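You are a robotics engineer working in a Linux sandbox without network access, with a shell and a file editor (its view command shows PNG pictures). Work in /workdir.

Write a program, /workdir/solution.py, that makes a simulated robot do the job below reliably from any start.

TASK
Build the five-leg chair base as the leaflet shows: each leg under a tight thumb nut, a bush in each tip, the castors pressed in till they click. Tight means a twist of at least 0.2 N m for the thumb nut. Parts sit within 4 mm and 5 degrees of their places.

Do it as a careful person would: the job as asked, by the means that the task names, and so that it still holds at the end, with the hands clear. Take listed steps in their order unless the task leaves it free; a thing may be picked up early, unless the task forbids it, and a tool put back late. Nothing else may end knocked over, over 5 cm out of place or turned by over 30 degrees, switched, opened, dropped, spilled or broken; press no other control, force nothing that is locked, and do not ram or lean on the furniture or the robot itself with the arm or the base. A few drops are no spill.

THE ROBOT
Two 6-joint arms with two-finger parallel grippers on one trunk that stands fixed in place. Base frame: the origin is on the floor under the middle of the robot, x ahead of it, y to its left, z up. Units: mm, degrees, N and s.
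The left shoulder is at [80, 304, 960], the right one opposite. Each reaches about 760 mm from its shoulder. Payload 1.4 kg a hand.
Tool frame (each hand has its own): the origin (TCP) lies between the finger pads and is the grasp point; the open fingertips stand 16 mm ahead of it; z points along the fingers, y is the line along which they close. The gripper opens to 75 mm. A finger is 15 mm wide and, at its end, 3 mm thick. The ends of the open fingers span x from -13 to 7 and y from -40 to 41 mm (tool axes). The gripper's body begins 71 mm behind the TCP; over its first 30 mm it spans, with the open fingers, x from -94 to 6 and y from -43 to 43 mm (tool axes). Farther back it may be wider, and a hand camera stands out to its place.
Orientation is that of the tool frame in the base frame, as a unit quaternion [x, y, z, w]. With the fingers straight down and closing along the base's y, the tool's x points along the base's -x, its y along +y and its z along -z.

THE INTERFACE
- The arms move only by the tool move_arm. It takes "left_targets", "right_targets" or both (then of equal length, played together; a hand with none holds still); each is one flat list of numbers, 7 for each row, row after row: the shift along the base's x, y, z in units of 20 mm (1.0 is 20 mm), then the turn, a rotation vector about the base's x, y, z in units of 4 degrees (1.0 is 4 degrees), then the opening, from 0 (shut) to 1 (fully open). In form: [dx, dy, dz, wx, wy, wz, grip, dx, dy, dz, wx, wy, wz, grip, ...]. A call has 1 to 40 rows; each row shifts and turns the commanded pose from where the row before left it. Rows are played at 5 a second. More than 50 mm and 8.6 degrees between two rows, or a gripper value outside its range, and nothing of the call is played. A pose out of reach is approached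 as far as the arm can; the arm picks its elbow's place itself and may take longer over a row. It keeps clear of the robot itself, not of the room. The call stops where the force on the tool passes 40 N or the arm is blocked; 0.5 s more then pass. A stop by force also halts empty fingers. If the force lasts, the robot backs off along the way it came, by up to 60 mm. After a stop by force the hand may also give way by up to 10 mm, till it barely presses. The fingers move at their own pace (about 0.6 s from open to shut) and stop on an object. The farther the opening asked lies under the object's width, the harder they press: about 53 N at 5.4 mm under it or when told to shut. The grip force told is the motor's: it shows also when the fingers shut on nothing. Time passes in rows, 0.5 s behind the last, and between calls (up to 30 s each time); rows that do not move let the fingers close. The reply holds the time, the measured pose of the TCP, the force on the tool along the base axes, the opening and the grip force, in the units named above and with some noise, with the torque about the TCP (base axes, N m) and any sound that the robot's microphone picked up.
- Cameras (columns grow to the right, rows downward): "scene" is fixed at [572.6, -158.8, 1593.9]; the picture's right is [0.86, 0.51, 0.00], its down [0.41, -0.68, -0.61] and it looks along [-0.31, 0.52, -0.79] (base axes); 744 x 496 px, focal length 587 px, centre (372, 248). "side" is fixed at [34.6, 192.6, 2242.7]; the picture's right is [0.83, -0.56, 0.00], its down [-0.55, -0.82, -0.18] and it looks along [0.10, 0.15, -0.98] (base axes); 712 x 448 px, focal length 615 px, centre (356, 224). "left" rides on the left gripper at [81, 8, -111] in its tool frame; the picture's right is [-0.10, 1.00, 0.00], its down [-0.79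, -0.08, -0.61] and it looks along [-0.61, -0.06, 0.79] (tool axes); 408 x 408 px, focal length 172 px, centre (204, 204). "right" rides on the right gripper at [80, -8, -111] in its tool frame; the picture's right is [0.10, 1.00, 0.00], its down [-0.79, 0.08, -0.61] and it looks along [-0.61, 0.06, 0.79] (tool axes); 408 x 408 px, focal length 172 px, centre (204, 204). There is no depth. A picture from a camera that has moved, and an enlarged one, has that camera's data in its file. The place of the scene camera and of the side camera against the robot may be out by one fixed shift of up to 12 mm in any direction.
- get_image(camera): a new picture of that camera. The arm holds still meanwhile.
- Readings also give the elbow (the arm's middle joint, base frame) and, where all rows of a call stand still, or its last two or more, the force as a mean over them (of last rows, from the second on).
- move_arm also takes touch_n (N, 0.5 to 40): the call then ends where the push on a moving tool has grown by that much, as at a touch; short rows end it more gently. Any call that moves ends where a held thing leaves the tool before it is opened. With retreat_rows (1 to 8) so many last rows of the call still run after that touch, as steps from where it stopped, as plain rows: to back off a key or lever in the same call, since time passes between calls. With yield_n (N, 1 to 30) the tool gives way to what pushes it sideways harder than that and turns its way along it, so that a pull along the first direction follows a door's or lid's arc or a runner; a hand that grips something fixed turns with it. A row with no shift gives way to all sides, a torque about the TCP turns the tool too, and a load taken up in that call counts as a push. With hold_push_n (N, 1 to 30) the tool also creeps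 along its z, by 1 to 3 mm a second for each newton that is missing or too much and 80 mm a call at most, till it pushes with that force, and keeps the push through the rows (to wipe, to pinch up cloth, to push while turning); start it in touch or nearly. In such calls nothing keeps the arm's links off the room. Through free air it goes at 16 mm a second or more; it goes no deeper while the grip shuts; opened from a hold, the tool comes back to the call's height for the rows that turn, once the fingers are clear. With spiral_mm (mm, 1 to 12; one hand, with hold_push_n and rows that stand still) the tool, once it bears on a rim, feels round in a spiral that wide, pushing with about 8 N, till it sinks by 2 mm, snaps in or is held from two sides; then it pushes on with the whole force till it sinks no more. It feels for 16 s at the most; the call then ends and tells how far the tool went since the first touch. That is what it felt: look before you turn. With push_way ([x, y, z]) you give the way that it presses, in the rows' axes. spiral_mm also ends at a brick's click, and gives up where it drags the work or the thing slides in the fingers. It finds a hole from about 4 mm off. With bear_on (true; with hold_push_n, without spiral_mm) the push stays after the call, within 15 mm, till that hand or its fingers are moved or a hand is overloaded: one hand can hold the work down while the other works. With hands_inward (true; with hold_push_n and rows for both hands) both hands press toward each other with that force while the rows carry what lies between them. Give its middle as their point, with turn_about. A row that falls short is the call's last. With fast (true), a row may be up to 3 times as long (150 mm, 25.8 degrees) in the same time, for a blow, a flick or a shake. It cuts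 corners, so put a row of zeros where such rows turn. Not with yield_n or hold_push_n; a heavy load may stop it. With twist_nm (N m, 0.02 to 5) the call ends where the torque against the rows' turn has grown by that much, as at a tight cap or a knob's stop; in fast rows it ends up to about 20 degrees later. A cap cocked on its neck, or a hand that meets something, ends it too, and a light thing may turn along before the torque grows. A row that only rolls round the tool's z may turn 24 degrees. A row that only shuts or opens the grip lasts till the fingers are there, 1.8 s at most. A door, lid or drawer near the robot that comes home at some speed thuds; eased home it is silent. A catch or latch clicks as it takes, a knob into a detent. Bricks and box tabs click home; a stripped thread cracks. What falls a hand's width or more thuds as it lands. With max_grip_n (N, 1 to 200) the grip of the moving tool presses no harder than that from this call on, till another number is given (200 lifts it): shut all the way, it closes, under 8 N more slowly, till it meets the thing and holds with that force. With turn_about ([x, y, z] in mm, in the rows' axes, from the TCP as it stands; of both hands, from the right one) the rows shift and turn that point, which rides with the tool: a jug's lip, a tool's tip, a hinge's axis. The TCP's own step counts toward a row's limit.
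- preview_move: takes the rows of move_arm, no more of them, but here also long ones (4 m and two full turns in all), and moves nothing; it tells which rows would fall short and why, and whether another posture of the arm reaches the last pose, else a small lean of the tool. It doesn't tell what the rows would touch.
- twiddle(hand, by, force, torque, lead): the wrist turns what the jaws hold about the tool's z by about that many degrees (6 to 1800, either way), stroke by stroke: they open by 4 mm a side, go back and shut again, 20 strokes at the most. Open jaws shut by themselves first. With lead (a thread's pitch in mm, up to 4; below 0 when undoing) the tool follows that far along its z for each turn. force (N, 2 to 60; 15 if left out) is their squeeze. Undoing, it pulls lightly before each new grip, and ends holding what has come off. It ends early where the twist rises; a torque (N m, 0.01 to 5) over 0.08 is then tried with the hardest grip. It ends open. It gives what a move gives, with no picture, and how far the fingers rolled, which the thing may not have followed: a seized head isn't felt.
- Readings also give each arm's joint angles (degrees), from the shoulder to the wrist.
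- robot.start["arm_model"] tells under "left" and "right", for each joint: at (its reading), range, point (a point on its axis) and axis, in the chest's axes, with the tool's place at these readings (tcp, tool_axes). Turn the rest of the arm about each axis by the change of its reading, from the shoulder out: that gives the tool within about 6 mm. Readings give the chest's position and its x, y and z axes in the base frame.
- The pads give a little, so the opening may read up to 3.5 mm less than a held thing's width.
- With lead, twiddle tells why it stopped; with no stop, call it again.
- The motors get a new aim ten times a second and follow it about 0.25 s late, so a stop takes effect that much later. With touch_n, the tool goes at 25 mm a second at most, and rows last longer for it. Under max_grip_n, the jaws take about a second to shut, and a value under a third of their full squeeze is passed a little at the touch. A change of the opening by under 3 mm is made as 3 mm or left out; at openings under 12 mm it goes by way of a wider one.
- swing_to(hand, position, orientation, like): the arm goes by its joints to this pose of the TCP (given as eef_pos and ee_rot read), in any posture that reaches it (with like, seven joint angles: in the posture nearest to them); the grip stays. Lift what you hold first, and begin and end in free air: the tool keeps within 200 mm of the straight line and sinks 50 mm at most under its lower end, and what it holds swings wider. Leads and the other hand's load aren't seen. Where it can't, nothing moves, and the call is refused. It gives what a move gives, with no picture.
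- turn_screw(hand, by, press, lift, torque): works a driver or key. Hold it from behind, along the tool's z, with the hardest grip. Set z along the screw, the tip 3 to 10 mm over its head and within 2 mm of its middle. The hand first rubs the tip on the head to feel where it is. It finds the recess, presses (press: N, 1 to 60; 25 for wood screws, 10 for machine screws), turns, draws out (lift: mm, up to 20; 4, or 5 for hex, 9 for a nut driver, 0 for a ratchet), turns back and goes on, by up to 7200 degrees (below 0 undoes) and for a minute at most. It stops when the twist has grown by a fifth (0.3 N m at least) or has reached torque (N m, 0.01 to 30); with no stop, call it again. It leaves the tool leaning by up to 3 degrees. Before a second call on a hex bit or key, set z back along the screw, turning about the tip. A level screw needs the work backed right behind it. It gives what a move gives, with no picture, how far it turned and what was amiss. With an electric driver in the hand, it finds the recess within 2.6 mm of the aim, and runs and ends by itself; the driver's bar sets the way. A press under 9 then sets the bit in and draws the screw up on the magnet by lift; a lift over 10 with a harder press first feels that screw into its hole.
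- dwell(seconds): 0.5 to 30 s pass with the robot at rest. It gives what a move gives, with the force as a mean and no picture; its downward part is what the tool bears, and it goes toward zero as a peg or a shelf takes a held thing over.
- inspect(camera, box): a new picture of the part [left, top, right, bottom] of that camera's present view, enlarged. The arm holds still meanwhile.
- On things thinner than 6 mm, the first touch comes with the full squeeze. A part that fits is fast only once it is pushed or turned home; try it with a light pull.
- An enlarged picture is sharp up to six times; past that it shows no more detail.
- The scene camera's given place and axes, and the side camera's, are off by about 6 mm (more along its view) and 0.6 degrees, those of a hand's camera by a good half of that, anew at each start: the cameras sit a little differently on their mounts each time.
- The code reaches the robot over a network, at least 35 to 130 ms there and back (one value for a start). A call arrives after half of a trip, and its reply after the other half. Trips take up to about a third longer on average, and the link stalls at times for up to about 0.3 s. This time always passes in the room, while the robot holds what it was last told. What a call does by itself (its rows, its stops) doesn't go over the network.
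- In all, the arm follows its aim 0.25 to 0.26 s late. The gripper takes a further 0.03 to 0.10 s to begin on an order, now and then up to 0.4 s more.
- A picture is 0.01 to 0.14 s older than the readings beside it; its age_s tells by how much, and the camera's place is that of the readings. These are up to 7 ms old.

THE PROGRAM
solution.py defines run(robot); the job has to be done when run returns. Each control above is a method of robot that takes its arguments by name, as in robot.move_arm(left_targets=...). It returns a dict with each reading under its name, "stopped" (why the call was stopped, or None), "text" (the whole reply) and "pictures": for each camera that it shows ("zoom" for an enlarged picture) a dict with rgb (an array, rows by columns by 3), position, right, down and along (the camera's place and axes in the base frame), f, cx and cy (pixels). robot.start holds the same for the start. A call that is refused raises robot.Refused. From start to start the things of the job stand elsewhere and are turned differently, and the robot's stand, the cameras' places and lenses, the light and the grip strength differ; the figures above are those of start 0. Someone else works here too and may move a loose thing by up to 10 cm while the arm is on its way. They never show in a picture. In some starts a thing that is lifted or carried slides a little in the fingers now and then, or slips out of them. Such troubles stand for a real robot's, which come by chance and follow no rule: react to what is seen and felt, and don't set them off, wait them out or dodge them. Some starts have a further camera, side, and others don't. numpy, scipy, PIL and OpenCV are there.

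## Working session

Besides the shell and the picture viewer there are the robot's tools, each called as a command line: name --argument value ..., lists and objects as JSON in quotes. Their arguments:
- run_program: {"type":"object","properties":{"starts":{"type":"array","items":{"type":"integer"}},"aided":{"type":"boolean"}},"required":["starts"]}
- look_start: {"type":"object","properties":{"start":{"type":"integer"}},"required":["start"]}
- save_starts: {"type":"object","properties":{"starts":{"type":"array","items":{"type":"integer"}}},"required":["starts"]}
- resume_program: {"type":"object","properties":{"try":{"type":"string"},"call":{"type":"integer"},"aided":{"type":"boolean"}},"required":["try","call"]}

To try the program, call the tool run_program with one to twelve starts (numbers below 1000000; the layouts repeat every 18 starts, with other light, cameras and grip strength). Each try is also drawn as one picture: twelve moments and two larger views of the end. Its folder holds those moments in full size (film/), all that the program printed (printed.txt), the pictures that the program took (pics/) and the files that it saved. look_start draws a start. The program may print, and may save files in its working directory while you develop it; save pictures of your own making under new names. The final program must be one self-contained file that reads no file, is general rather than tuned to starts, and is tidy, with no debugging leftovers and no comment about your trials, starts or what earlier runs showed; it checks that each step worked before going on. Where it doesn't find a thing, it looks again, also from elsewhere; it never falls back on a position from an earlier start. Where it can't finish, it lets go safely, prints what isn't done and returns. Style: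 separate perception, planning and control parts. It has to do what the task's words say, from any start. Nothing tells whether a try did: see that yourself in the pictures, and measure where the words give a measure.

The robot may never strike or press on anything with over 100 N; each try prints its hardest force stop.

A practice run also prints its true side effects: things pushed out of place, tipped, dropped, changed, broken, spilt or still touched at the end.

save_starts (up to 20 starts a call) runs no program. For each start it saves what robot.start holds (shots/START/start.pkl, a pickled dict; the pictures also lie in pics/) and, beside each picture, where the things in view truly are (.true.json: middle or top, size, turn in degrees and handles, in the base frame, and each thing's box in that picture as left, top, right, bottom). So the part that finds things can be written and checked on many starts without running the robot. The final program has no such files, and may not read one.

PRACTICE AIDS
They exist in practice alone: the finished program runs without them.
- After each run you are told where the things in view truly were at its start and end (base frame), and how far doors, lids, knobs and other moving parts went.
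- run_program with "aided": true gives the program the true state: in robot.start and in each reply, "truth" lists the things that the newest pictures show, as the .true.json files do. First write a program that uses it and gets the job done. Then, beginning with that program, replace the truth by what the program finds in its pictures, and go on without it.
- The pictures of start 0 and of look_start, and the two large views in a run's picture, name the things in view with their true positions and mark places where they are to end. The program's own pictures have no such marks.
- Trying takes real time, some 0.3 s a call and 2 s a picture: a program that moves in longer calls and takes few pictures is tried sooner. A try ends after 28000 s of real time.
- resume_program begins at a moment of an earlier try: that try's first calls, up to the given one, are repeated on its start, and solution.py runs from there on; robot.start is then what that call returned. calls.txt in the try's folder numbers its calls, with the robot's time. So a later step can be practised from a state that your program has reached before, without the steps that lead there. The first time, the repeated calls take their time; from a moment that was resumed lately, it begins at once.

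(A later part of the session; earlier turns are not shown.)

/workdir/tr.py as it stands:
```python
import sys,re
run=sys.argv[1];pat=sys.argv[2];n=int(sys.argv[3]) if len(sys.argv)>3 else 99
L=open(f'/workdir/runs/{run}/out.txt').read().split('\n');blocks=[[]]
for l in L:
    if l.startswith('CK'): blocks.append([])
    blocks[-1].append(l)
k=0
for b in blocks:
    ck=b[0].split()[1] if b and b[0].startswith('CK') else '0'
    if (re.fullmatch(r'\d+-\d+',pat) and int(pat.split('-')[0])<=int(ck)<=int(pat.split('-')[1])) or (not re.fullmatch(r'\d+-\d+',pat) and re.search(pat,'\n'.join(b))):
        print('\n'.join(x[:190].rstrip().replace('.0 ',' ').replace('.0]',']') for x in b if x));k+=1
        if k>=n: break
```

run_program --starts '[109,111,112,113,115,117,119,120,123]' --aided false

```text
start 109: the program ran to its end; ended at 2712 s after 1231 calls; force stops 0; side effects: none; picture: runs/053_start109/film.png
truly, at the start (base frame, mm): base hub middle [490.0, 200.0, 779.0], turned -90.0 degrees; base leg middle [345.0, 544.0, 760.0], turned -90.0 degrees; castor bush middle [294.0, -105.0, 760.0], turned -20.0 degrees; base leg middle [405.0, 527.0, 760.0], turned 91.0 degrees; castor bush middle [468.0, -72.0, 760.0], turned -31.0 degrees; base leg middle [473.0, 544.0, 760.0], turned -90.0 degrees; castor bush middle [357.0, -100.0, 760.0], turned -84.0 degrees; base leg middle [537.0, 544.0, 760.0], turned -90.0 degrees; castor bush middle [710.0, -40.0, 750.0], turned -120.0 degrees; base leg middle [601.0, 544.0, 760.0], turned -90.0 degrees; castor bush middle [633.0, -75.0, 760.0], turned -15.0 degrees; thumb nut middle [325.0, -50.0, 757.0], turned -90.0 degrees; braked castor middle [337.0, -162.0, 783.0], turned -85.0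 degrees; thumb nut middle [413.0, -45.0, 757.0], turned -100.0 degrees; braked castor middle [416.0, -180.0, 788.0], turned 0.0 degrees; thumb nut middle [488.0, -131.0, 757.0], turned -124.0 degrees
truly, at the end (base frame, mm): base hub middle [428.0, 234.0, 779.0], turned -91.0 degrees; base leg middle [321.0, 235.0, 786.0], turned 180.0 degrees; castor bush middle [252.0, 235.0, 792.0], turned -108.0 degrees; base leg middle [405.0, 347.0, 786.0], turned 107.0 degrees; castor bush middle [379.0, 56.0, 792.0], turned 179.0 degrees; base leg middle [401.0, 121.0, 786.0], turned -109.0 degrees; castor bush middle [384.0, 412.0, 792.0], turned 5.0 degrees; base leg middle [538.0, 301.0, 786.0], turned 34.0 degrees; castor bush middle [595.0, 340.0, 792.0], turned -110.0 degrees; base leg middle [536.0, 163.0, 786.0], turned -37.0 degrees; castor bush middle [591.0, 122.0, 792.0], turned 35.0 degrees; thumb nut middle [423.0, 289.0, 805.0], turned 141.0 degrees; braked castor middle [375.0, 43.0, 818.0], turned -109.0 degrees; thumb nut middle [487.0, 199.0, 805.0], turned -87.0 degrees; braked castor middle [606.0, 348.0, 818.0], turned 37.0 degrees; thumb nut middle [422.0, 179.0, 805.0], turned -13.0 degrees
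trouble: the nut is not where it was

start 111: the program ran to its end; ended at 2869 s after 1352 calls; force stops 0; side effects: none; picture: runs/053_start111/film.png
truly, at the start (base frame, mm): base hub middle [490.0, 200.0, 779.0], turned -90.0 degrees; base leg middle [345.0, 544.0, 760.0], turned -90.0 degrees; castor bush middle [325.0, -110.0, 760.0], turned -90.0 degrees; base leg middle [409.0, 544.0, 760.0], turned -90.0 degrees; castor bush middle [401.0, -110.0, 760.0], turned -90.0 degrees; base leg middle [473.0, 544.0, 760.0], turned -90.0 degrees; castor bush middle [465.0, -94.0, 760.0], turned 167.0 degrees; base leg middle [537.0, 544.0, 760.0], turned -90.0 degrees; castor bush middle [672.0, -89.0, 760.0], turned 146.0 degrees; base leg middle [601.0, 544.0, 760.0], turned -90.0 degrees; castor bush middle [756.0, -71.0, 751.0], turned -50.0 degrees; thumb nut middle [345.0, -52.0, 757.0], turned 162.0 degrees; braked castor middle [364.0, -258.0, 765.0], turned 160.0 degrees; thumb nut middle [403.0, -30.0, 757.0], turned 166.0 degrees; braked castor middle [416.0, -180.0, 788.0], turned 0.0 degrees; thumb nut middle [477.0, -50.0, 757.0], turned -90.0 degrees
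truly, at the end (base frame, mm): base hub middle [446.0, 249.0, 779.0], turned -90.0 degrees; base leg middle [340.0, 248.0, 786.0], turned -180.0 degrees; castor bush middle [400.0, 428.0, 792.0], turned 1.0 degrees; base leg middle [423.0, 136.0, 786.0], turned -107.0 degrees; castor bush middle [271.0, 248.0, 792.0], turned 179.0 degrees; base leg middle [554.0, 319.0, 786.0], turned 36.0 degrees; castor bush middle [402.0, 70.0, 792.0], turned 13.0 degrees; base leg middle [421.0, 363.0, 786.0], turned 108.0 degrees; castor bush middle [610.0, 359.0, 792.0], turned -139.0 degrees; base leg middle [555.0, 179.0, 786.0], turned -36.0 degrees; castor bush middle [611.0, 139.0, 792.0], turned 4.0 degrees; thumb nut middle [440.0, 304.0, 805.0], turned -133.0 degrees; braked castor middle [623.0, 131.0, 818.0], turned -34.0 degrees; thumb nut middle [506.0, 216.0, 805.0], turned -167.0 degrees; braked castor middle [398.0, 57.0, 818.0], turned -107.0 degrees; thumb nut middle [505.0, 284.0, 805.0], turned -81.0 degrees
trouble: the leg slipped out of the fingers

start 112: the program ran to its end; ended at 3277 s after 1500 calls; force stops 0; side effects: none; picture: runs/053_start112/film.png
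truly, at the start (base frame, mm): base hub middle [490.0, 200.0, 779.0], turned -90.0 degrees; base leg middle [345.0, 544.0, 760.0], turned -90.0 degrees; castor bush middle [325.0, -110.0, 760.0], turned -90.0 degrees; base leg middle [409.0, 544.0, 760.0], turned -90.0 degrees; castor bush middle [374.0, -96.0, 760.0], turned 12.0 degrees; base leg middle [473.0, 544.0, 760.0], turned -90.0 degrees; castor bush middle [483.0, -130.0, 760.0], turned -59.0 degrees; base leg middle [537.0, 544.0, 760.0], turned -90.0 degrees; castor bush middle [548.0, -25.0, 760.0], turned 98.0 degrees; base leg middle [601.0, 544.0, 760.0], turned -90.0 degrees; castor bush middle [636.0, -29.0, 760.0], turned 71.0 degrees; thumb nut middle [325.0, -50.0, 757.0], turned -90.0 degrees; braked castor middle [340.0, -180.0, 788.0], turned 0.0 degrees; thumb nut middle [379.0, -38.0, 757.0], turned 83.0 degrees; braked castor middle [447.0, -213.0, 777.0], turned 40.0 degrees; thumb nut middle [477.0, -50.0, 757.0], turned -90.0 degrees
truly, at the end (base frame, mm): base hub middle [445.0, 251.0, 779.0], turned -91.0 degrees; base leg middle [338.0, 251.0, 786.0], turned 179.0 degrees; base leg middle [421.0, 364.0, 786.0], turned 107.0 degrees; castor bush middle [401.0, 430.0, 792.0], turned -138.0 degrees; base leg middle [553.0, 180.0, 786.0], turned -37.0 degrees; castor bush middle [611.0, 358.0, 792.0], turned 24.0 degrees; base leg middle [419.0, 137.0, 786.0], turned -109.0 degrees; castor bush middle [269.0, 252.0, 792.0], turned -6.0 degrees; base leg middle [554.0, 318.0, 786.0], turned 35.0 degrees; castor bush middle [608.0, 139.0, 792.0], turned 71.0 degrees; thumb nut middle [504.0, 216.0, 805.0], turned -64.0 degrees; braked castor middle [392.0, 59.0, 818.0], turned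 -110.0 degrees; thumb nut middle [504.0, 284.0, 805.0], turned 122.0 degrees; braked castor middle [256.0, 252.0, 818.0], turned 179.0 degrees; thumb nut middle [399.0, 251.0, 805.0], turned -88.0 degrees; braked castor middle [396.0, 443.0, 818.0], turned 108.0 degrees
trouble: the nut did not follow the fingers
trouble: the bush does not find its way in
trouble: the castor does not sit at its place
trouble: the hand met something on its way down

start 113: the program ran to its end; ended at 2845 s after 1278 calls; force stops 0; side effects: none; picture: runs/053_start113/film.png
truly, at the start (base frame, mm): base hub middle [490.0, 200.0, 779.0], turned -90.0 degrees; base leg middle [345.0, 544.0, 760.0], turned -90.0 degrees; castor bush middle [336.0, -27.0, 760.0], turned -3.0 degrees; base leg middle [409.0, 544.0, 760.0], turned -90.0 degrees; castor bush middle [360.0, -147.0, 760.0], turned 40.0 degrees; base leg middle [473.0, 544.0, 760.0], turned -90.0 degrees; castor bush middle [747.0, -195.0, 751.0], turned 67.0 degrees; base leg middle [537.0, 544.0, 760.0], turned -90.0 degrees; castor bush middle [536.0, -137.0, 760.0], turned 71.0 degrees; base leg middle [618.0, 499.0, 760.0], turned -94.0 degrees; castor bush middle [583.0, -44.0, 760.0], turned -148.0 degrees; thumb nut middle [293.0, -61.0, 757.0], turned -94.0 degrees; braked castor middle [433.0, -319.0, 762.0], turned -131.0 degrees; thumb nut middle [401.0, -50.0, 757.0], turned -90.0 degrees; braked castor middle [416.0, -180.0, 788.0], turned 0.0 degrees; thumb nut middle [477.0, -50.0, 757.0], turned -90.0 degrees
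truly, at the end (base frame, mm): base hub middle [432.0, 259.0, 779.0], turned -90.0 degrees; base leg middle [407.0, 145.0, 786.0], turned -108.0 degrees; base leg middle [326.0, 259.0, 786.0], turned 180.0 degrees; castor bush middle [386.0, 436.0, 792.0], turned 144.0 degrees; base leg middle [407.0, 371.0, 786.0], turned 108.0 degrees; castor bush middle [596.0, 148.0, 792.0], turned -164.0 degrees; base leg middle [541.0, 189.0, 786.0], turned -36.0 degrees; castor bush middle [257.0, 259.0, 792.0], turned 108.0 degrees; base leg middle [540.0, 329.0, 786.0], turned 36.0 degrees; castor bush middle [595.0, 369.0, 792.0], turned -108.0 degrees; thumb nut middle [492.0, 225.0, 805.0], turned 71.0 degrees; braked castor middle [243.0, 259.0, 818.0], turned 180.0 degrees; thumb nut middle [387.0, 259.0, 805.0], turned -74.0 degrees; braked castor middle [381.0, 450.0, 818.0], turned 107.0 degrees; thumb nut middle [492.0, 293.0, 805.0], turned -79.0 degrees; braked castor middle [382.0, 67.0, 818.0], turned -108.0 degrees
trouble: the castor slipped out of the fingers

start 115: the program ran to its end; ended at 3530 s after 1595 calls; force stops 0; side effects: none; picture: runs/053_start115/film.png
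truly, at the start (base frame, mm): base hub middle [490.0, 250.0, 779.0], turned -90.0 degrees; base leg middle [345.0, 594.0, 760.0], turned -90.0 degrees; castor bush middle [340.0, -55.0, 760.0], turned -65.0 degrees; base leg middle [409.0, 594.0, 760.0], turned -90.0 degrees; castor bush middle [401.0, -60.0, 760.0], turned -90.0 degrees; base leg middle [473.0, 594.0, 760.0], turned -90.0 degrees; castor bush middle [451.0, -75.0, 760.0], turned 129.0 degrees; base leg middle [537.0, 594.0, 760.0], turned -90.0 degrees; castor bush middle [568.0, -22.0, 760.0], turned -6.0 degrees; base leg middle [601.0, 594.0, 760.0], turned -90.0 degrees; castor bush middle [745.0, -28.0, 751.0], turned 8.0 degrees; thumb nut middle [325.0, 0.0, 757.0], turned -90.0 degrees; braked castor middle [326.0, -199.0, 772.0], turned 139.0 degrees; thumb nut middle [408.0, -15.0, 757.0], turned 179.0 degrees; braked castor middle [416.0, -130.0, 788.0], turned 0.0 degrees; thumb nut middle [490.0, -16.0, 757.0], turned -132.0 degrees
truly, at the end (base frame, mm): base hub middle [459.0, 272.0, 779.0], turned -91.0 degrees; base leg middle [433.0, 159.0, 786.0], turned -109.0 degrees; castor bush middle [415.0, 451.0, 792.0], turned 1.0 degrees; base leg middle [352.0, 273.0, 786.0], turned 179.0 degrees; base leg middle [435.0, 385.0, 786.0], turned 107.0 degrees; castor bush middle [283.0, 274.0, 792.0], turned 33.0 degrees; base leg middle [569.0, 340.0, 786.0], turned 35.0 degrees; castor bush middle [625.0, 380.0, 792.0], turned 36.0 degrees; base leg middle [567.0, 200.0, 786.0], turned -37.0 degrees; castor bush middle [615.0, 161.0, 808.0], turned 87.0 degrees; thumb nut middle [519.0, 305.0, 805.0], turned 141.0 degrees; braked castor middle [326.0, -198.0, 772.0], turned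 139.0 degrees; thumb nut middle [413.0, 272.0, 805.0], turned -148.0 degrees; braked castor middle [406.0, 80.0, 818.0], turned -109.0 degrees; thumb nut middle [453.0, 217.0, 805.0], turned -131.0 degrees; braked castor middle [636.0, 388.0, 818.0], turned 37.0 degrees
trouble: the leg slipped out of the fingers
trouble: the leg slipped out of the fingers
trouble: the castor does not sit at its place
not done: 1 of the 5 places lack their bush
not done: 1 of the 5 places lack their castor

start 117: the program ran to its end; ended at 2630 s after 1201 calls; force stops 0; side effects: none; picture: runs/053_start117/film.png
truly, at the start (base frame, mm): base hub middle [490.0, 200.0, 779.0], turned -90.0 degrees; base leg middle [345.0, 544.0, 760.0], turned -90.0 degrees; castor bush middle [325.0, -110.0, 760.0], turned -90.0 degrees; base leg middle [409.0, 544.0, 760.0], turned -90.0 degrees; castor bush middle [401.0, -110.0, 760.0], turned -90.0 degrees; base leg middle [474.0, 535.0, 760.0], turned 106.0 degrees; castor bush middle [456.0, -133.0, 760.0], turned -141.0 degrees; base leg middle [537.0, 544.0, 760.0], turned -90.0 degrees; castor bush middle [671.0, -27.0, 760.0], turned 23.0 degrees; base leg middle [601.0, 544.0, 760.0], turned -90.0 degrees; castor bush middle [561.0, -98.0, 760.0], turned 70.0 degrees; thumb nut middle [325.0, -50.0, 757.0], turned -90.0 degrees; braked castor middle [552.0, -279.0, 758.0], turned -13.0 degrees; thumb nut middle [401.0, -50.0, 757.0], turned -90.0 degrees; braked castor middle [416.0, -180.0, 788.0], turned 0.0 degrees; thumb nut middle [477.0, -50.0, 757.0], turned -90.0 degrees
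truly, at the end (base frame, mm): base hub middle [441.0, 255.0, 779.0], turned -88.0 degrees; base leg middle [421.0, 140.0, 786.0], turned -106.0 degrees; castor bush middle [403.0, 74.0, 792.0], turned 110.0 degrees; base leg middle [411.0, 366.0, 786.0], turned 111.0 degrees; castor bush middle [387.0, 430.0, 792.0], turned -108.0 degrees; base leg middle [553.0, 189.0, 786.0], turned -33.0 degrees; castor bush middle [265.0, 248.0, 792.0], turned 107.0 degrees; base leg middle [547.0, 329.0, 786.0], turned 38.0 degrees; castor bush middle [601.0, 371.0, 792.0], turned 58.0 degrees; base leg middle [334.0, 251.0, 786.0], turned -178.0 degrees; castor bush middle [611.0, 152.0, 792.0], turned 79.0 degrees; thumb nut middle [502.0, 223.0, 805.0], turned 60.0 degrees; braked castor middle [399.0, 60.0, 818.0], turned -106.0 degrees; thumb nut middle [433.0, 309.0, 805.0], turned 129.0 degrees; braked castor middle [612.0, 380.0, 818.0], turned 38.0 degrees; thumb nut middle [438.0, 199.0, 805.0], turned -102.0 degrees
trouble: the leg is not where it was

start 119: the program ran to its end; ended at 3132 s after 1368 calls; force stops 10, the hardest at 40 N; side effects: none; picture: runs/053_start119/film.png
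truly, at the start (base frame, mm): base hub middle [490.0, 200.0, 779.0], turned -90.0 degrees; base leg middle [345.0, 544.0, 760.0], turned -90.0 degrees; castor bush middle [348.0, -97.0, 760.0], turned 116.0 degrees; base leg middle [409.0, 544.0, 760.0], turned -90.0 degrees; castor bush middle [403.0, -135.0, 760.0], turned -108.0 degrees; base leg middle [473.0, 544.0, 760.0], turned -90.0 degrees; castor bush middle [447.0, -70.0, 760.0], turned 148.0 degrees; base leg middle [537.0, 544.0, 760.0], turned -90.0 degrees; castor bush middle [726.0, -153.0, 751.0], turned -33.0 degrees; base leg middle [601.0, 544.0, 760.0], turned -90.0 degrees; castor bush middle [598.0, -117.0, 760.0], turned -166.0 degrees; thumb nut middle [331.0, -26.0, 757.0], turned 165.0 degrees; braked castor middle [605.0, -286.0, 768.0], turned 170.0 degrees; thumb nut middle [401.0, -50.0, 757.0], turned -90.0 degrees; braked castor middle [416.0, -180.0, 788.0], turned 0.0 degrees; thumb nut middle [496.0, -56.0, 757.0], turned -114.0 degrees
truly, at the end (base frame, mm): base hub middle [444.0, 252.0, 779.0], turned -91.0 degrees; base leg middle [418.0, 140.0, 786.0], turned -109.0 degrees; castor bush middle [396.0, 75.0, 792.0], turned -24.0 degrees; base leg middle [422.0, 366.0, 786.0], turned 107.0 degrees; castor bush middle [611.0, 358.0, 792.0], turned -37.0 degrees; base leg middle [337.0, 254.0, 786.0], turned 179.0 degrees; castor bush middle [268.0, 255.0, 792.0], turned 67.0 degrees; base leg middle [552.0, 181.0, 786.0], turned -36.0 degrees; castor bush middle [608.0, 140.0, 792.0], turned -39.0 degrees; base leg middle [555.0, 320.0, 786.0], turned 34.0 degrees; castor bush middle [402.0, 432.0, 792.0], turned 36.0 degrees; thumb nut middle [504.0, 285.0, 805.0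], turned -97.0 degrees; braked castor middle [255.0, 256.0, 818.0], turned 177.0 degrees; thumb nut middle [503.0, 217.0, 805.0], turned -79.0 degrees; braked castor middle [623.0, 367.0, 818.0], turned 37.0 degrees; thumb nut middle [398.0, 253.0, 805.0], turned -67.0 degrees
trouble: the leg is not where it was
trouble: the right arm was stopped in row 4 (right hand): the force on the tool passed its limit at 40 N (the readings are from after the stop); the commanded pose is now the measured one
trouble: the right arm was stopped in row 3 (right hand): the force on the tool passed its limit at 40 N (the readings are from after the stop); the commanded pose is now the measured one
trouble: the right arm was stopped in row 4 (right hand): the force on the tool passed its limit at 40 N (the readings are from after the stop); the commanded pose is now the measured one
trouble: the nut is not where it was
trouble: the right arm was stopped in row 3 (right hand): the force on the tool passed its limit at 40 N (the readings are from after the stop); the commanded pose is now the measured one
trouble: the right arm was stopped in row 3 (right hand): the force on the tool passed its limit at 40 N (the readings are from after the stop); the commanded pose is now the measured one

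start 120: the program ran to its end; ended at 2747 s after 1261 calls; force stops 0; side effects: none; picture: runs/053_start120/film.png
truly, at the start (base frame, mm): base hub middle [480.0, 208.0, 779.0], turned -89.0 degrees; base leg middle [330.0, 550.0, 760.0], turned -89.0 degrees; castor bush middle [290.0, -96.0, 760.0], turned 39.0 degrees; base leg middle [397.0, 530.0, 760.0], turned -75.0 degrees; castor bush middle [378.0, -88.0, 760.0], turned -50.0 degrees; base leg middle [458.0, 552.0, 760.0], turned -89.0 degrees; castor bush middle [471.0, -102.0, 760.0], turned -89.0 degrees; base leg middle [522.0, 553.0, 760.0], turned -89.0 degrees; castor bush middle [663.0, -49.0, 760.0], turned -91.0 degrees; base leg middle [586.0, 554.0, 760.0], turned -89.0 degrees; castor bush middle [671.0, -83.0, 760.0], turned -38.0 degrees; thumb nut middle [299.0, -27.0, 757.0], turned -170.0 degrees; braked castor middle [331.0, -285.0, 762.0], turned -113.0 degrees; thumb nut middle [425.0, -121.0, 757.0], turned -66.0 degrees; braked castor middle [411.0, -173.0, 788.0], turned 1.0 degrees; thumb nut middle [391.0, -29.0, 757.0], turned -174.0 degrees
truly, at the end (base frame, mm): base hub middle [444.0, 231.0, 779.0], turned -88.0 degrees; base leg middle [337.0, 228.0, 786.0], turned -179.0 degrees; castor bush middle [393.0, 407.0, 792.0], turned 38.0 degrees; base leg middle [422.0, 117.0, 786.0], turned -106.0 degrees; castor bush middle [268.0, 227.0, 792.0], turned -99.0 degrees; base leg middle [551.0, 304.0, 786.0], turned 37.0 degrees; castor bush middle [403.0, 51.0, 792.0], turned 40.0 degrees; base leg middle [416.0, 343.0, 786.0], turned 110.0 degrees; castor bush middle [606.0, 345.0, 792.0], turned -61.0 degrees; base leg middle [554.0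, 164.0, 786.0], turned -35.0 degrees; castor bush middle [611.0, 125.0, 792.0], turned 16.0 degrees; thumb nut middle [504.0, 199.0, 805.0], turned -112.0 degrees; braked castor middle [254.0, 226.0, 818.0], turned -178.0 degrees; thumb nut middle [440.0, 176.0, 805.0], turned -48.0 degrees; braked castor middle [388.0, 421.0, 818.0], turned 110.0 degrees; thumb nut middle [437.0, 286.0, 805.0], turned -108.0 degrees
trouble: the leg slipped out of the fingers

start 123: the program ran to its end; ended at 2912 s after 1327 calls; force stops 0; side effects: none; picture: runs/053_start123/film.png
truly, at the start (base frame, mm): base hub middle [490.0, 200.0, 779.0], turned -90.0 degrees; base leg middle [343.0, 550.0, 760.0], turned -85.0 degrees; castor bush middle [325.0, -110.0, 760.0], turned -90.0 degrees; base leg middle [409.0, 544.0, 760.0], turned -90.0 degrees; castor bush middle [371.0, -80.0, 760.0], turned 41.0 degrees; base leg middle [473.0, 544.0, 760.0], turned -90.0 degrees; castor bush middle [443.0, -126.0, 760.0], turned 145.0 degrees; base leg middle [537.0, 544.0, 760.0], turned -90.0 degrees; castor bush middle [588.0, -135.0, 760.0], turned -61.0 degrees; base leg middle [601.0, 544.0, 760.0], turned -90.0 degrees; castor bush middle [511.0, -117.0, 760.0], turned 95.0 degrees; thumb nut middle [325.0, -50.0, 757.0], turned -90.0 degrees; braked castor middle [404.0, -403.0, 762.0], turned 28.0 degrees; thumb nut middle [429.0, -51.0, 757.0], turned -73.0 degrees; braked castor middle [416.0, -180.0, 788.0], turned 0.0 degrees; thumb nut middle [477.0, -50.0, 757.0], turned -90.0 degrees
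truly, at the end (base frame, mm): base hub middle [419.0, 272.0, 779.0], turned -90.0 degrees; base leg middle [394.0, 158.0, 786.0], turned -108.0 degrees; castor bush middle [373.0, 93.0, 792.0], turned 131.0 degrees; base leg middle [312.0, 272.0, 786.0], turned 180.0 degrees; castor bush middle [373.0, 450.0, 792.0], turned -39.0 degrees; base leg middle [394.0, 385.0, 786.0], turned 108.0 degrees; castor bush middle [585.0, 381.0, 792.0], turned -110.0 degrees; base leg middle [527.0, 201.0, 786.0], turned -36.0 degrees; castor bush middle [583.0, 160.0, 792.0], turned -24.0 degrees; base leg middle [528.0, 341.0, 786.0], turned 36.0 degrees; castor bush middle [243.0, 272.0, 792.0], turned -108.0 degrees; thumb nut middle [478.0, 305.0, 805.0], turned 129.0 degrees; braked castor middle [230.0, 273.0, 818.0], turned 175.0 degrees; thumb nut middle [373.0, 272.0, 805.0], turned 154.0 degrees; braked castor middle [369.0, 79.0, 818.0], turned -108.0 degrees; thumb nut middle [413.0, 217.0, 805.0], turned 104.0 degrees
trouble: the leg does not show in the fingers
trouble: the bush is not where it was
```

```bash
cd /workdir; python tr.py 053_start115 'castor does not sit' | cut -c1-230; grep -n 'castor does not sit' runs/053_start115/out.txt; awk '/castor does not sit/{f=1} f' runs/053_start115/out.txt | grep -E 'MOVE|PRINT|find|survey|occupant' | cut -c1-200 | head -90
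```

```text
CK 1107 t2544 cpu290
MOVE Pick castor [309  22 766] t36 164/0.88 c16 l t4 J5+1 J6+23 el99 op67
  recheck #1112 True 0.92 [-0.5 0.2 0.4 0.3 -0.1 -0]
  lower #1113 [1 1.1 -0.5]
  grasp w48.3/48.6 [1.2 0 0.3 0 0.1 0]
  held #1117 0.97 [-0.6 -0.3 -0.6 0.3 -0.3 -0.3] tilt35
  dest 4 [618. 173. 792.] t0 l t40 J5-16 J6-18 el69
  held #1122 0.95 [-0.1 0 0.1 -0 0.2 0] tilt1
  seat #1122 4 corr [-0.9 0.8 -0] off [-4.6 6.2 44.5] cam[0 0.2 -0 -0 -0 -0] hub 1.00[0.4 0.1 0 -0] leg 0.94[-0.5 0.7 0 -0.2] bush 0.86[0 0.3 0 0]
  held #1126 0.93 [-0 0 0 0 -0.1 0] tilt1
  seat #1126 4 corr [-0.7 0.5 -0.2] off [-1.5 1.4 46.8] cam[0.2 -0.1 -0.2 -0 0 -0] hub 1.00[0.3 0.2 0 -0.1] leg 0.95[-0.4 0.4 0 -0.2] bush 0.86[0.1 0 0 0]
  lower #1127 [-0.3 0.4 0.2]
  held #1130 0.95 [-0.1 -0 0.1 -0.1 -0 -0] tilt1
  held #1133 0.98 [0 0 0.1 0 -0.1 0] tilt2
  peck #1133 IN aside [0.6 -0.4] at [0.2 -0 23.4] h 16.8 5.2 end [-0.3 0.8] Fz2 el65
  sink #1133 h5.1 [-0.3 0.8 1.6 1.1 1.7] Fz2
  sink #1136 h0.6 [-1.6 -0.3 0 -0 -0.1] Fz6
  !! move_arm #1137 stopped in row 9 (left hand): the arm was blocked; the commanded pose is now the measured one []
  !! move_arm #1139 stopped in row 12 (left hand): the arm was blocked; the commanded pose is now the measured one []
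  !! move_arm #1141 stopped in row 13 (left hand): the arm was blocked; the commanded pose is now the measured one []
  !! move_arm #1143 stopped in row 10 (left hand): the arm was blocked; the commanded pose is now the measured one []
  press [-11.5 6.2 6.8] 2/849.6 -1/850.6 1/848.8 -1/850.5 4/846 -0/850.5 5/844.4 1/854.9 1/853.7
  occupant #1150 castor 4 0.91 NOT [1.7 -1.4 2.3 3 5 -0.7]
PRINT #1150 trouble: the castor does not sit at its place
  occupant #1160 castor 4 0.19 home [-0.6 -0.2 1.3 0.5 -0.2 0.7]
  occupant #1163 castor 4 0.35 NOT [0.9 0.1 6.3 -0.9 0.9 1.8]
  occupant #1166 bush 4 0.48 NOT [0.9 -1.1 3.3 1 1.3 0]
  occupant #1169 bush 4 0.58 NOT [0.7 0.2 7 0.2 1.2 0]
  find [616.1 174.4] False cpu2 []
survey #1179 1 missing [0, 0, 0, 1] weak ['bush [620 173 796] t1 43/0.58']
  find [616.1 174.4] True cpu28 ['castor [641 157 820] t32 84/0.58']
survey #1189 1 missing [0, 0, 0, 0] weak ['bush [620 173 796] t1 43/0.58', 'castor [641 157 820] t32 84/0.58']
376:PRINT #1150 trouble: the castor does not sit at its place
PRINT #1150 trouble: the castor does not sit at its place
  occupant #1160 castor 4 0.19 home [-0.6 -0.2 1.3 0.5 -0.2 0.7] 
  occupant #1163 castor 4 0.35 NOT [0.9 0.1 6.3 -0.9 0.9 1.8] 
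  occupant #1166 bush 4 0.48 NOT [0.9 -1.1 3.3 1.0 1.3 0.0] 
  occupant #1169 bush 4 0.58 NOT [0.7 0.2 7.0 0.2 1.2 0.0] 
  find [616.1 174.4] False cpu2 []
survey #1179 1 missing [0, 0, 0, 1] weak ['bush [620 173 796] t1 43/0.58']
  find [616.1 174.4] True cpu28 ['castor [641 157 820] t32 84/0.58']
survey #1189 1 missing [0, 0, 0, 0] weak ['bush [620 173 796] t1 43/0.58', 'castor [641 157 820] t32 84/0.58']
MOVE NoneType
  occupant #1192 bush 4 0.49 NOT [1.1 -1.4 3.4 0.8 1.2 -0.0] 
  occupant #1195 bush 4 0.61 NOT [0.7 0.2 6.5 0.4 1.2 -0.0] 
  find [667.3 93.0] True cpu12 []
  find [377.3 89.1] True cpu11 []
  find [671.0 -187.0] True cpu3 []
  find [381.0 -190.9] True cpu17 []
  find [660.8 582.9] True cpu3 []
  find [370.8 579.1] True cpu1 []
  find [664.0 342.9] True cpu1 []
  find [374.0 339.1] True cpu4 []
survey #1265 8 missing [0, 0, 0, 0] weak ['bush [620 172 796] t1 44/0.61']
MOVE NoneType
  occupant #1268 bush 4 0.28 home [0.7 -0.5 0.9 0.4 0.7 -0.0] 
  occupant #1271 bush 4 0.63 NOT [0.7 0.2 6.6 0.3 1.2 0.0] 
  find [667.3 93.0] True cpu7 []
  find [377.3 89.1] True cpu5 []
  find [671.0 -187.0] True cpu4 []
  find [381.0 -190.9] True cpu11 []
  find [660.8 582.9] True cpu18 []
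  find [370.8 579.1] True cpu2 []
  find [664.0 342.9] True cpu39 ['castor [751 297 756] t135 47/0.50']
  find [374.0 339.1] True cpu5 []
survey #1362 8 missing [0, 0, 0, 0] weak ['bush [620 173 796] t1 46/0.63']
MOVE NoneType
  occupant #1365 bush 4 0.50 NOT [1.1 -1.3 3.5 0.9 1.2 0.0] 
  occupant #1368 bush 4 0.62 NOT [0.8 0.2 6.5 0.3 1.2 0.0] 
  find [667.3 93.0] True cpu6 []
  find [377.3 89.1] True cpu10 []
  find [671.0 -187.0] True cpu4 []
  find [381.0 -190.9] True cpu17 []
  find [660.8 582.9] True cpu13 []
  find [370.8 579.1] True cpu1 []
  find [664.0 342.9] True cpu2 []
  find [374.0 339.1] True cpu6 []
survey #1438 8 missing [0, 0, 0, 0] weak ['bush [620 173 796] t1 46/0.62']
MOVE NoneType
MOVE Pick castor [641 156 821] t29 103/0.72 c28 l t39 J5-17 J6-18 el63 op67
MOVE Pick castor [308 583 766] t47 184/0.92 c15 l t7 J5-0 J6-1 el81 op67
  occupant #1506 castor 0 0.97 home [-0.2 -0.1 1.2 -0.1 -0.6 1.7] 
MOVE Pick castor [ 572 -124  793] t4 117/0.73 c37 r t26 J5+11 J6+29 el66 op67
MOVE Pick castor [309  25 768] t40 172/0.81 c21 l t20 J5-6 J6+16 el63 op67
  occupant #1563 castor 2 0.92 NOT [0.3 0.3 2.9 -0.4 0.2 59.2] 
MOVE Pick castor [269 267 826] t0 161/0.92 c51 l t10 J5-9 J6+54 el134 op67
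  occupant #1582 castor 2 0.81 home [0.2 -0.6 1.5 0.0 0.1 -1.0] 
  occupant #1585 castor 0 0.91 home [-0.1 0.2 1.5 0.2 0.0 1.8] 
  occupant #1588 castor 1 0.87 home [-0.6 0.1 1.6 0.1 0.2 -0.1] 
  occupant #1591 castor 2 0.81 home [-0.7 0.4 2.1 -0.3 -1.1 -1.4] 
  occupant #1594 castor 3 0.84 home [-1.1 -0.1 2.0 0.6 -0.0 -0.1] 
PRINT #1595 not done: 1 of the 5 places lack their bush
PRINT #1595 not done: 1 of the 5 places lack their castor
```

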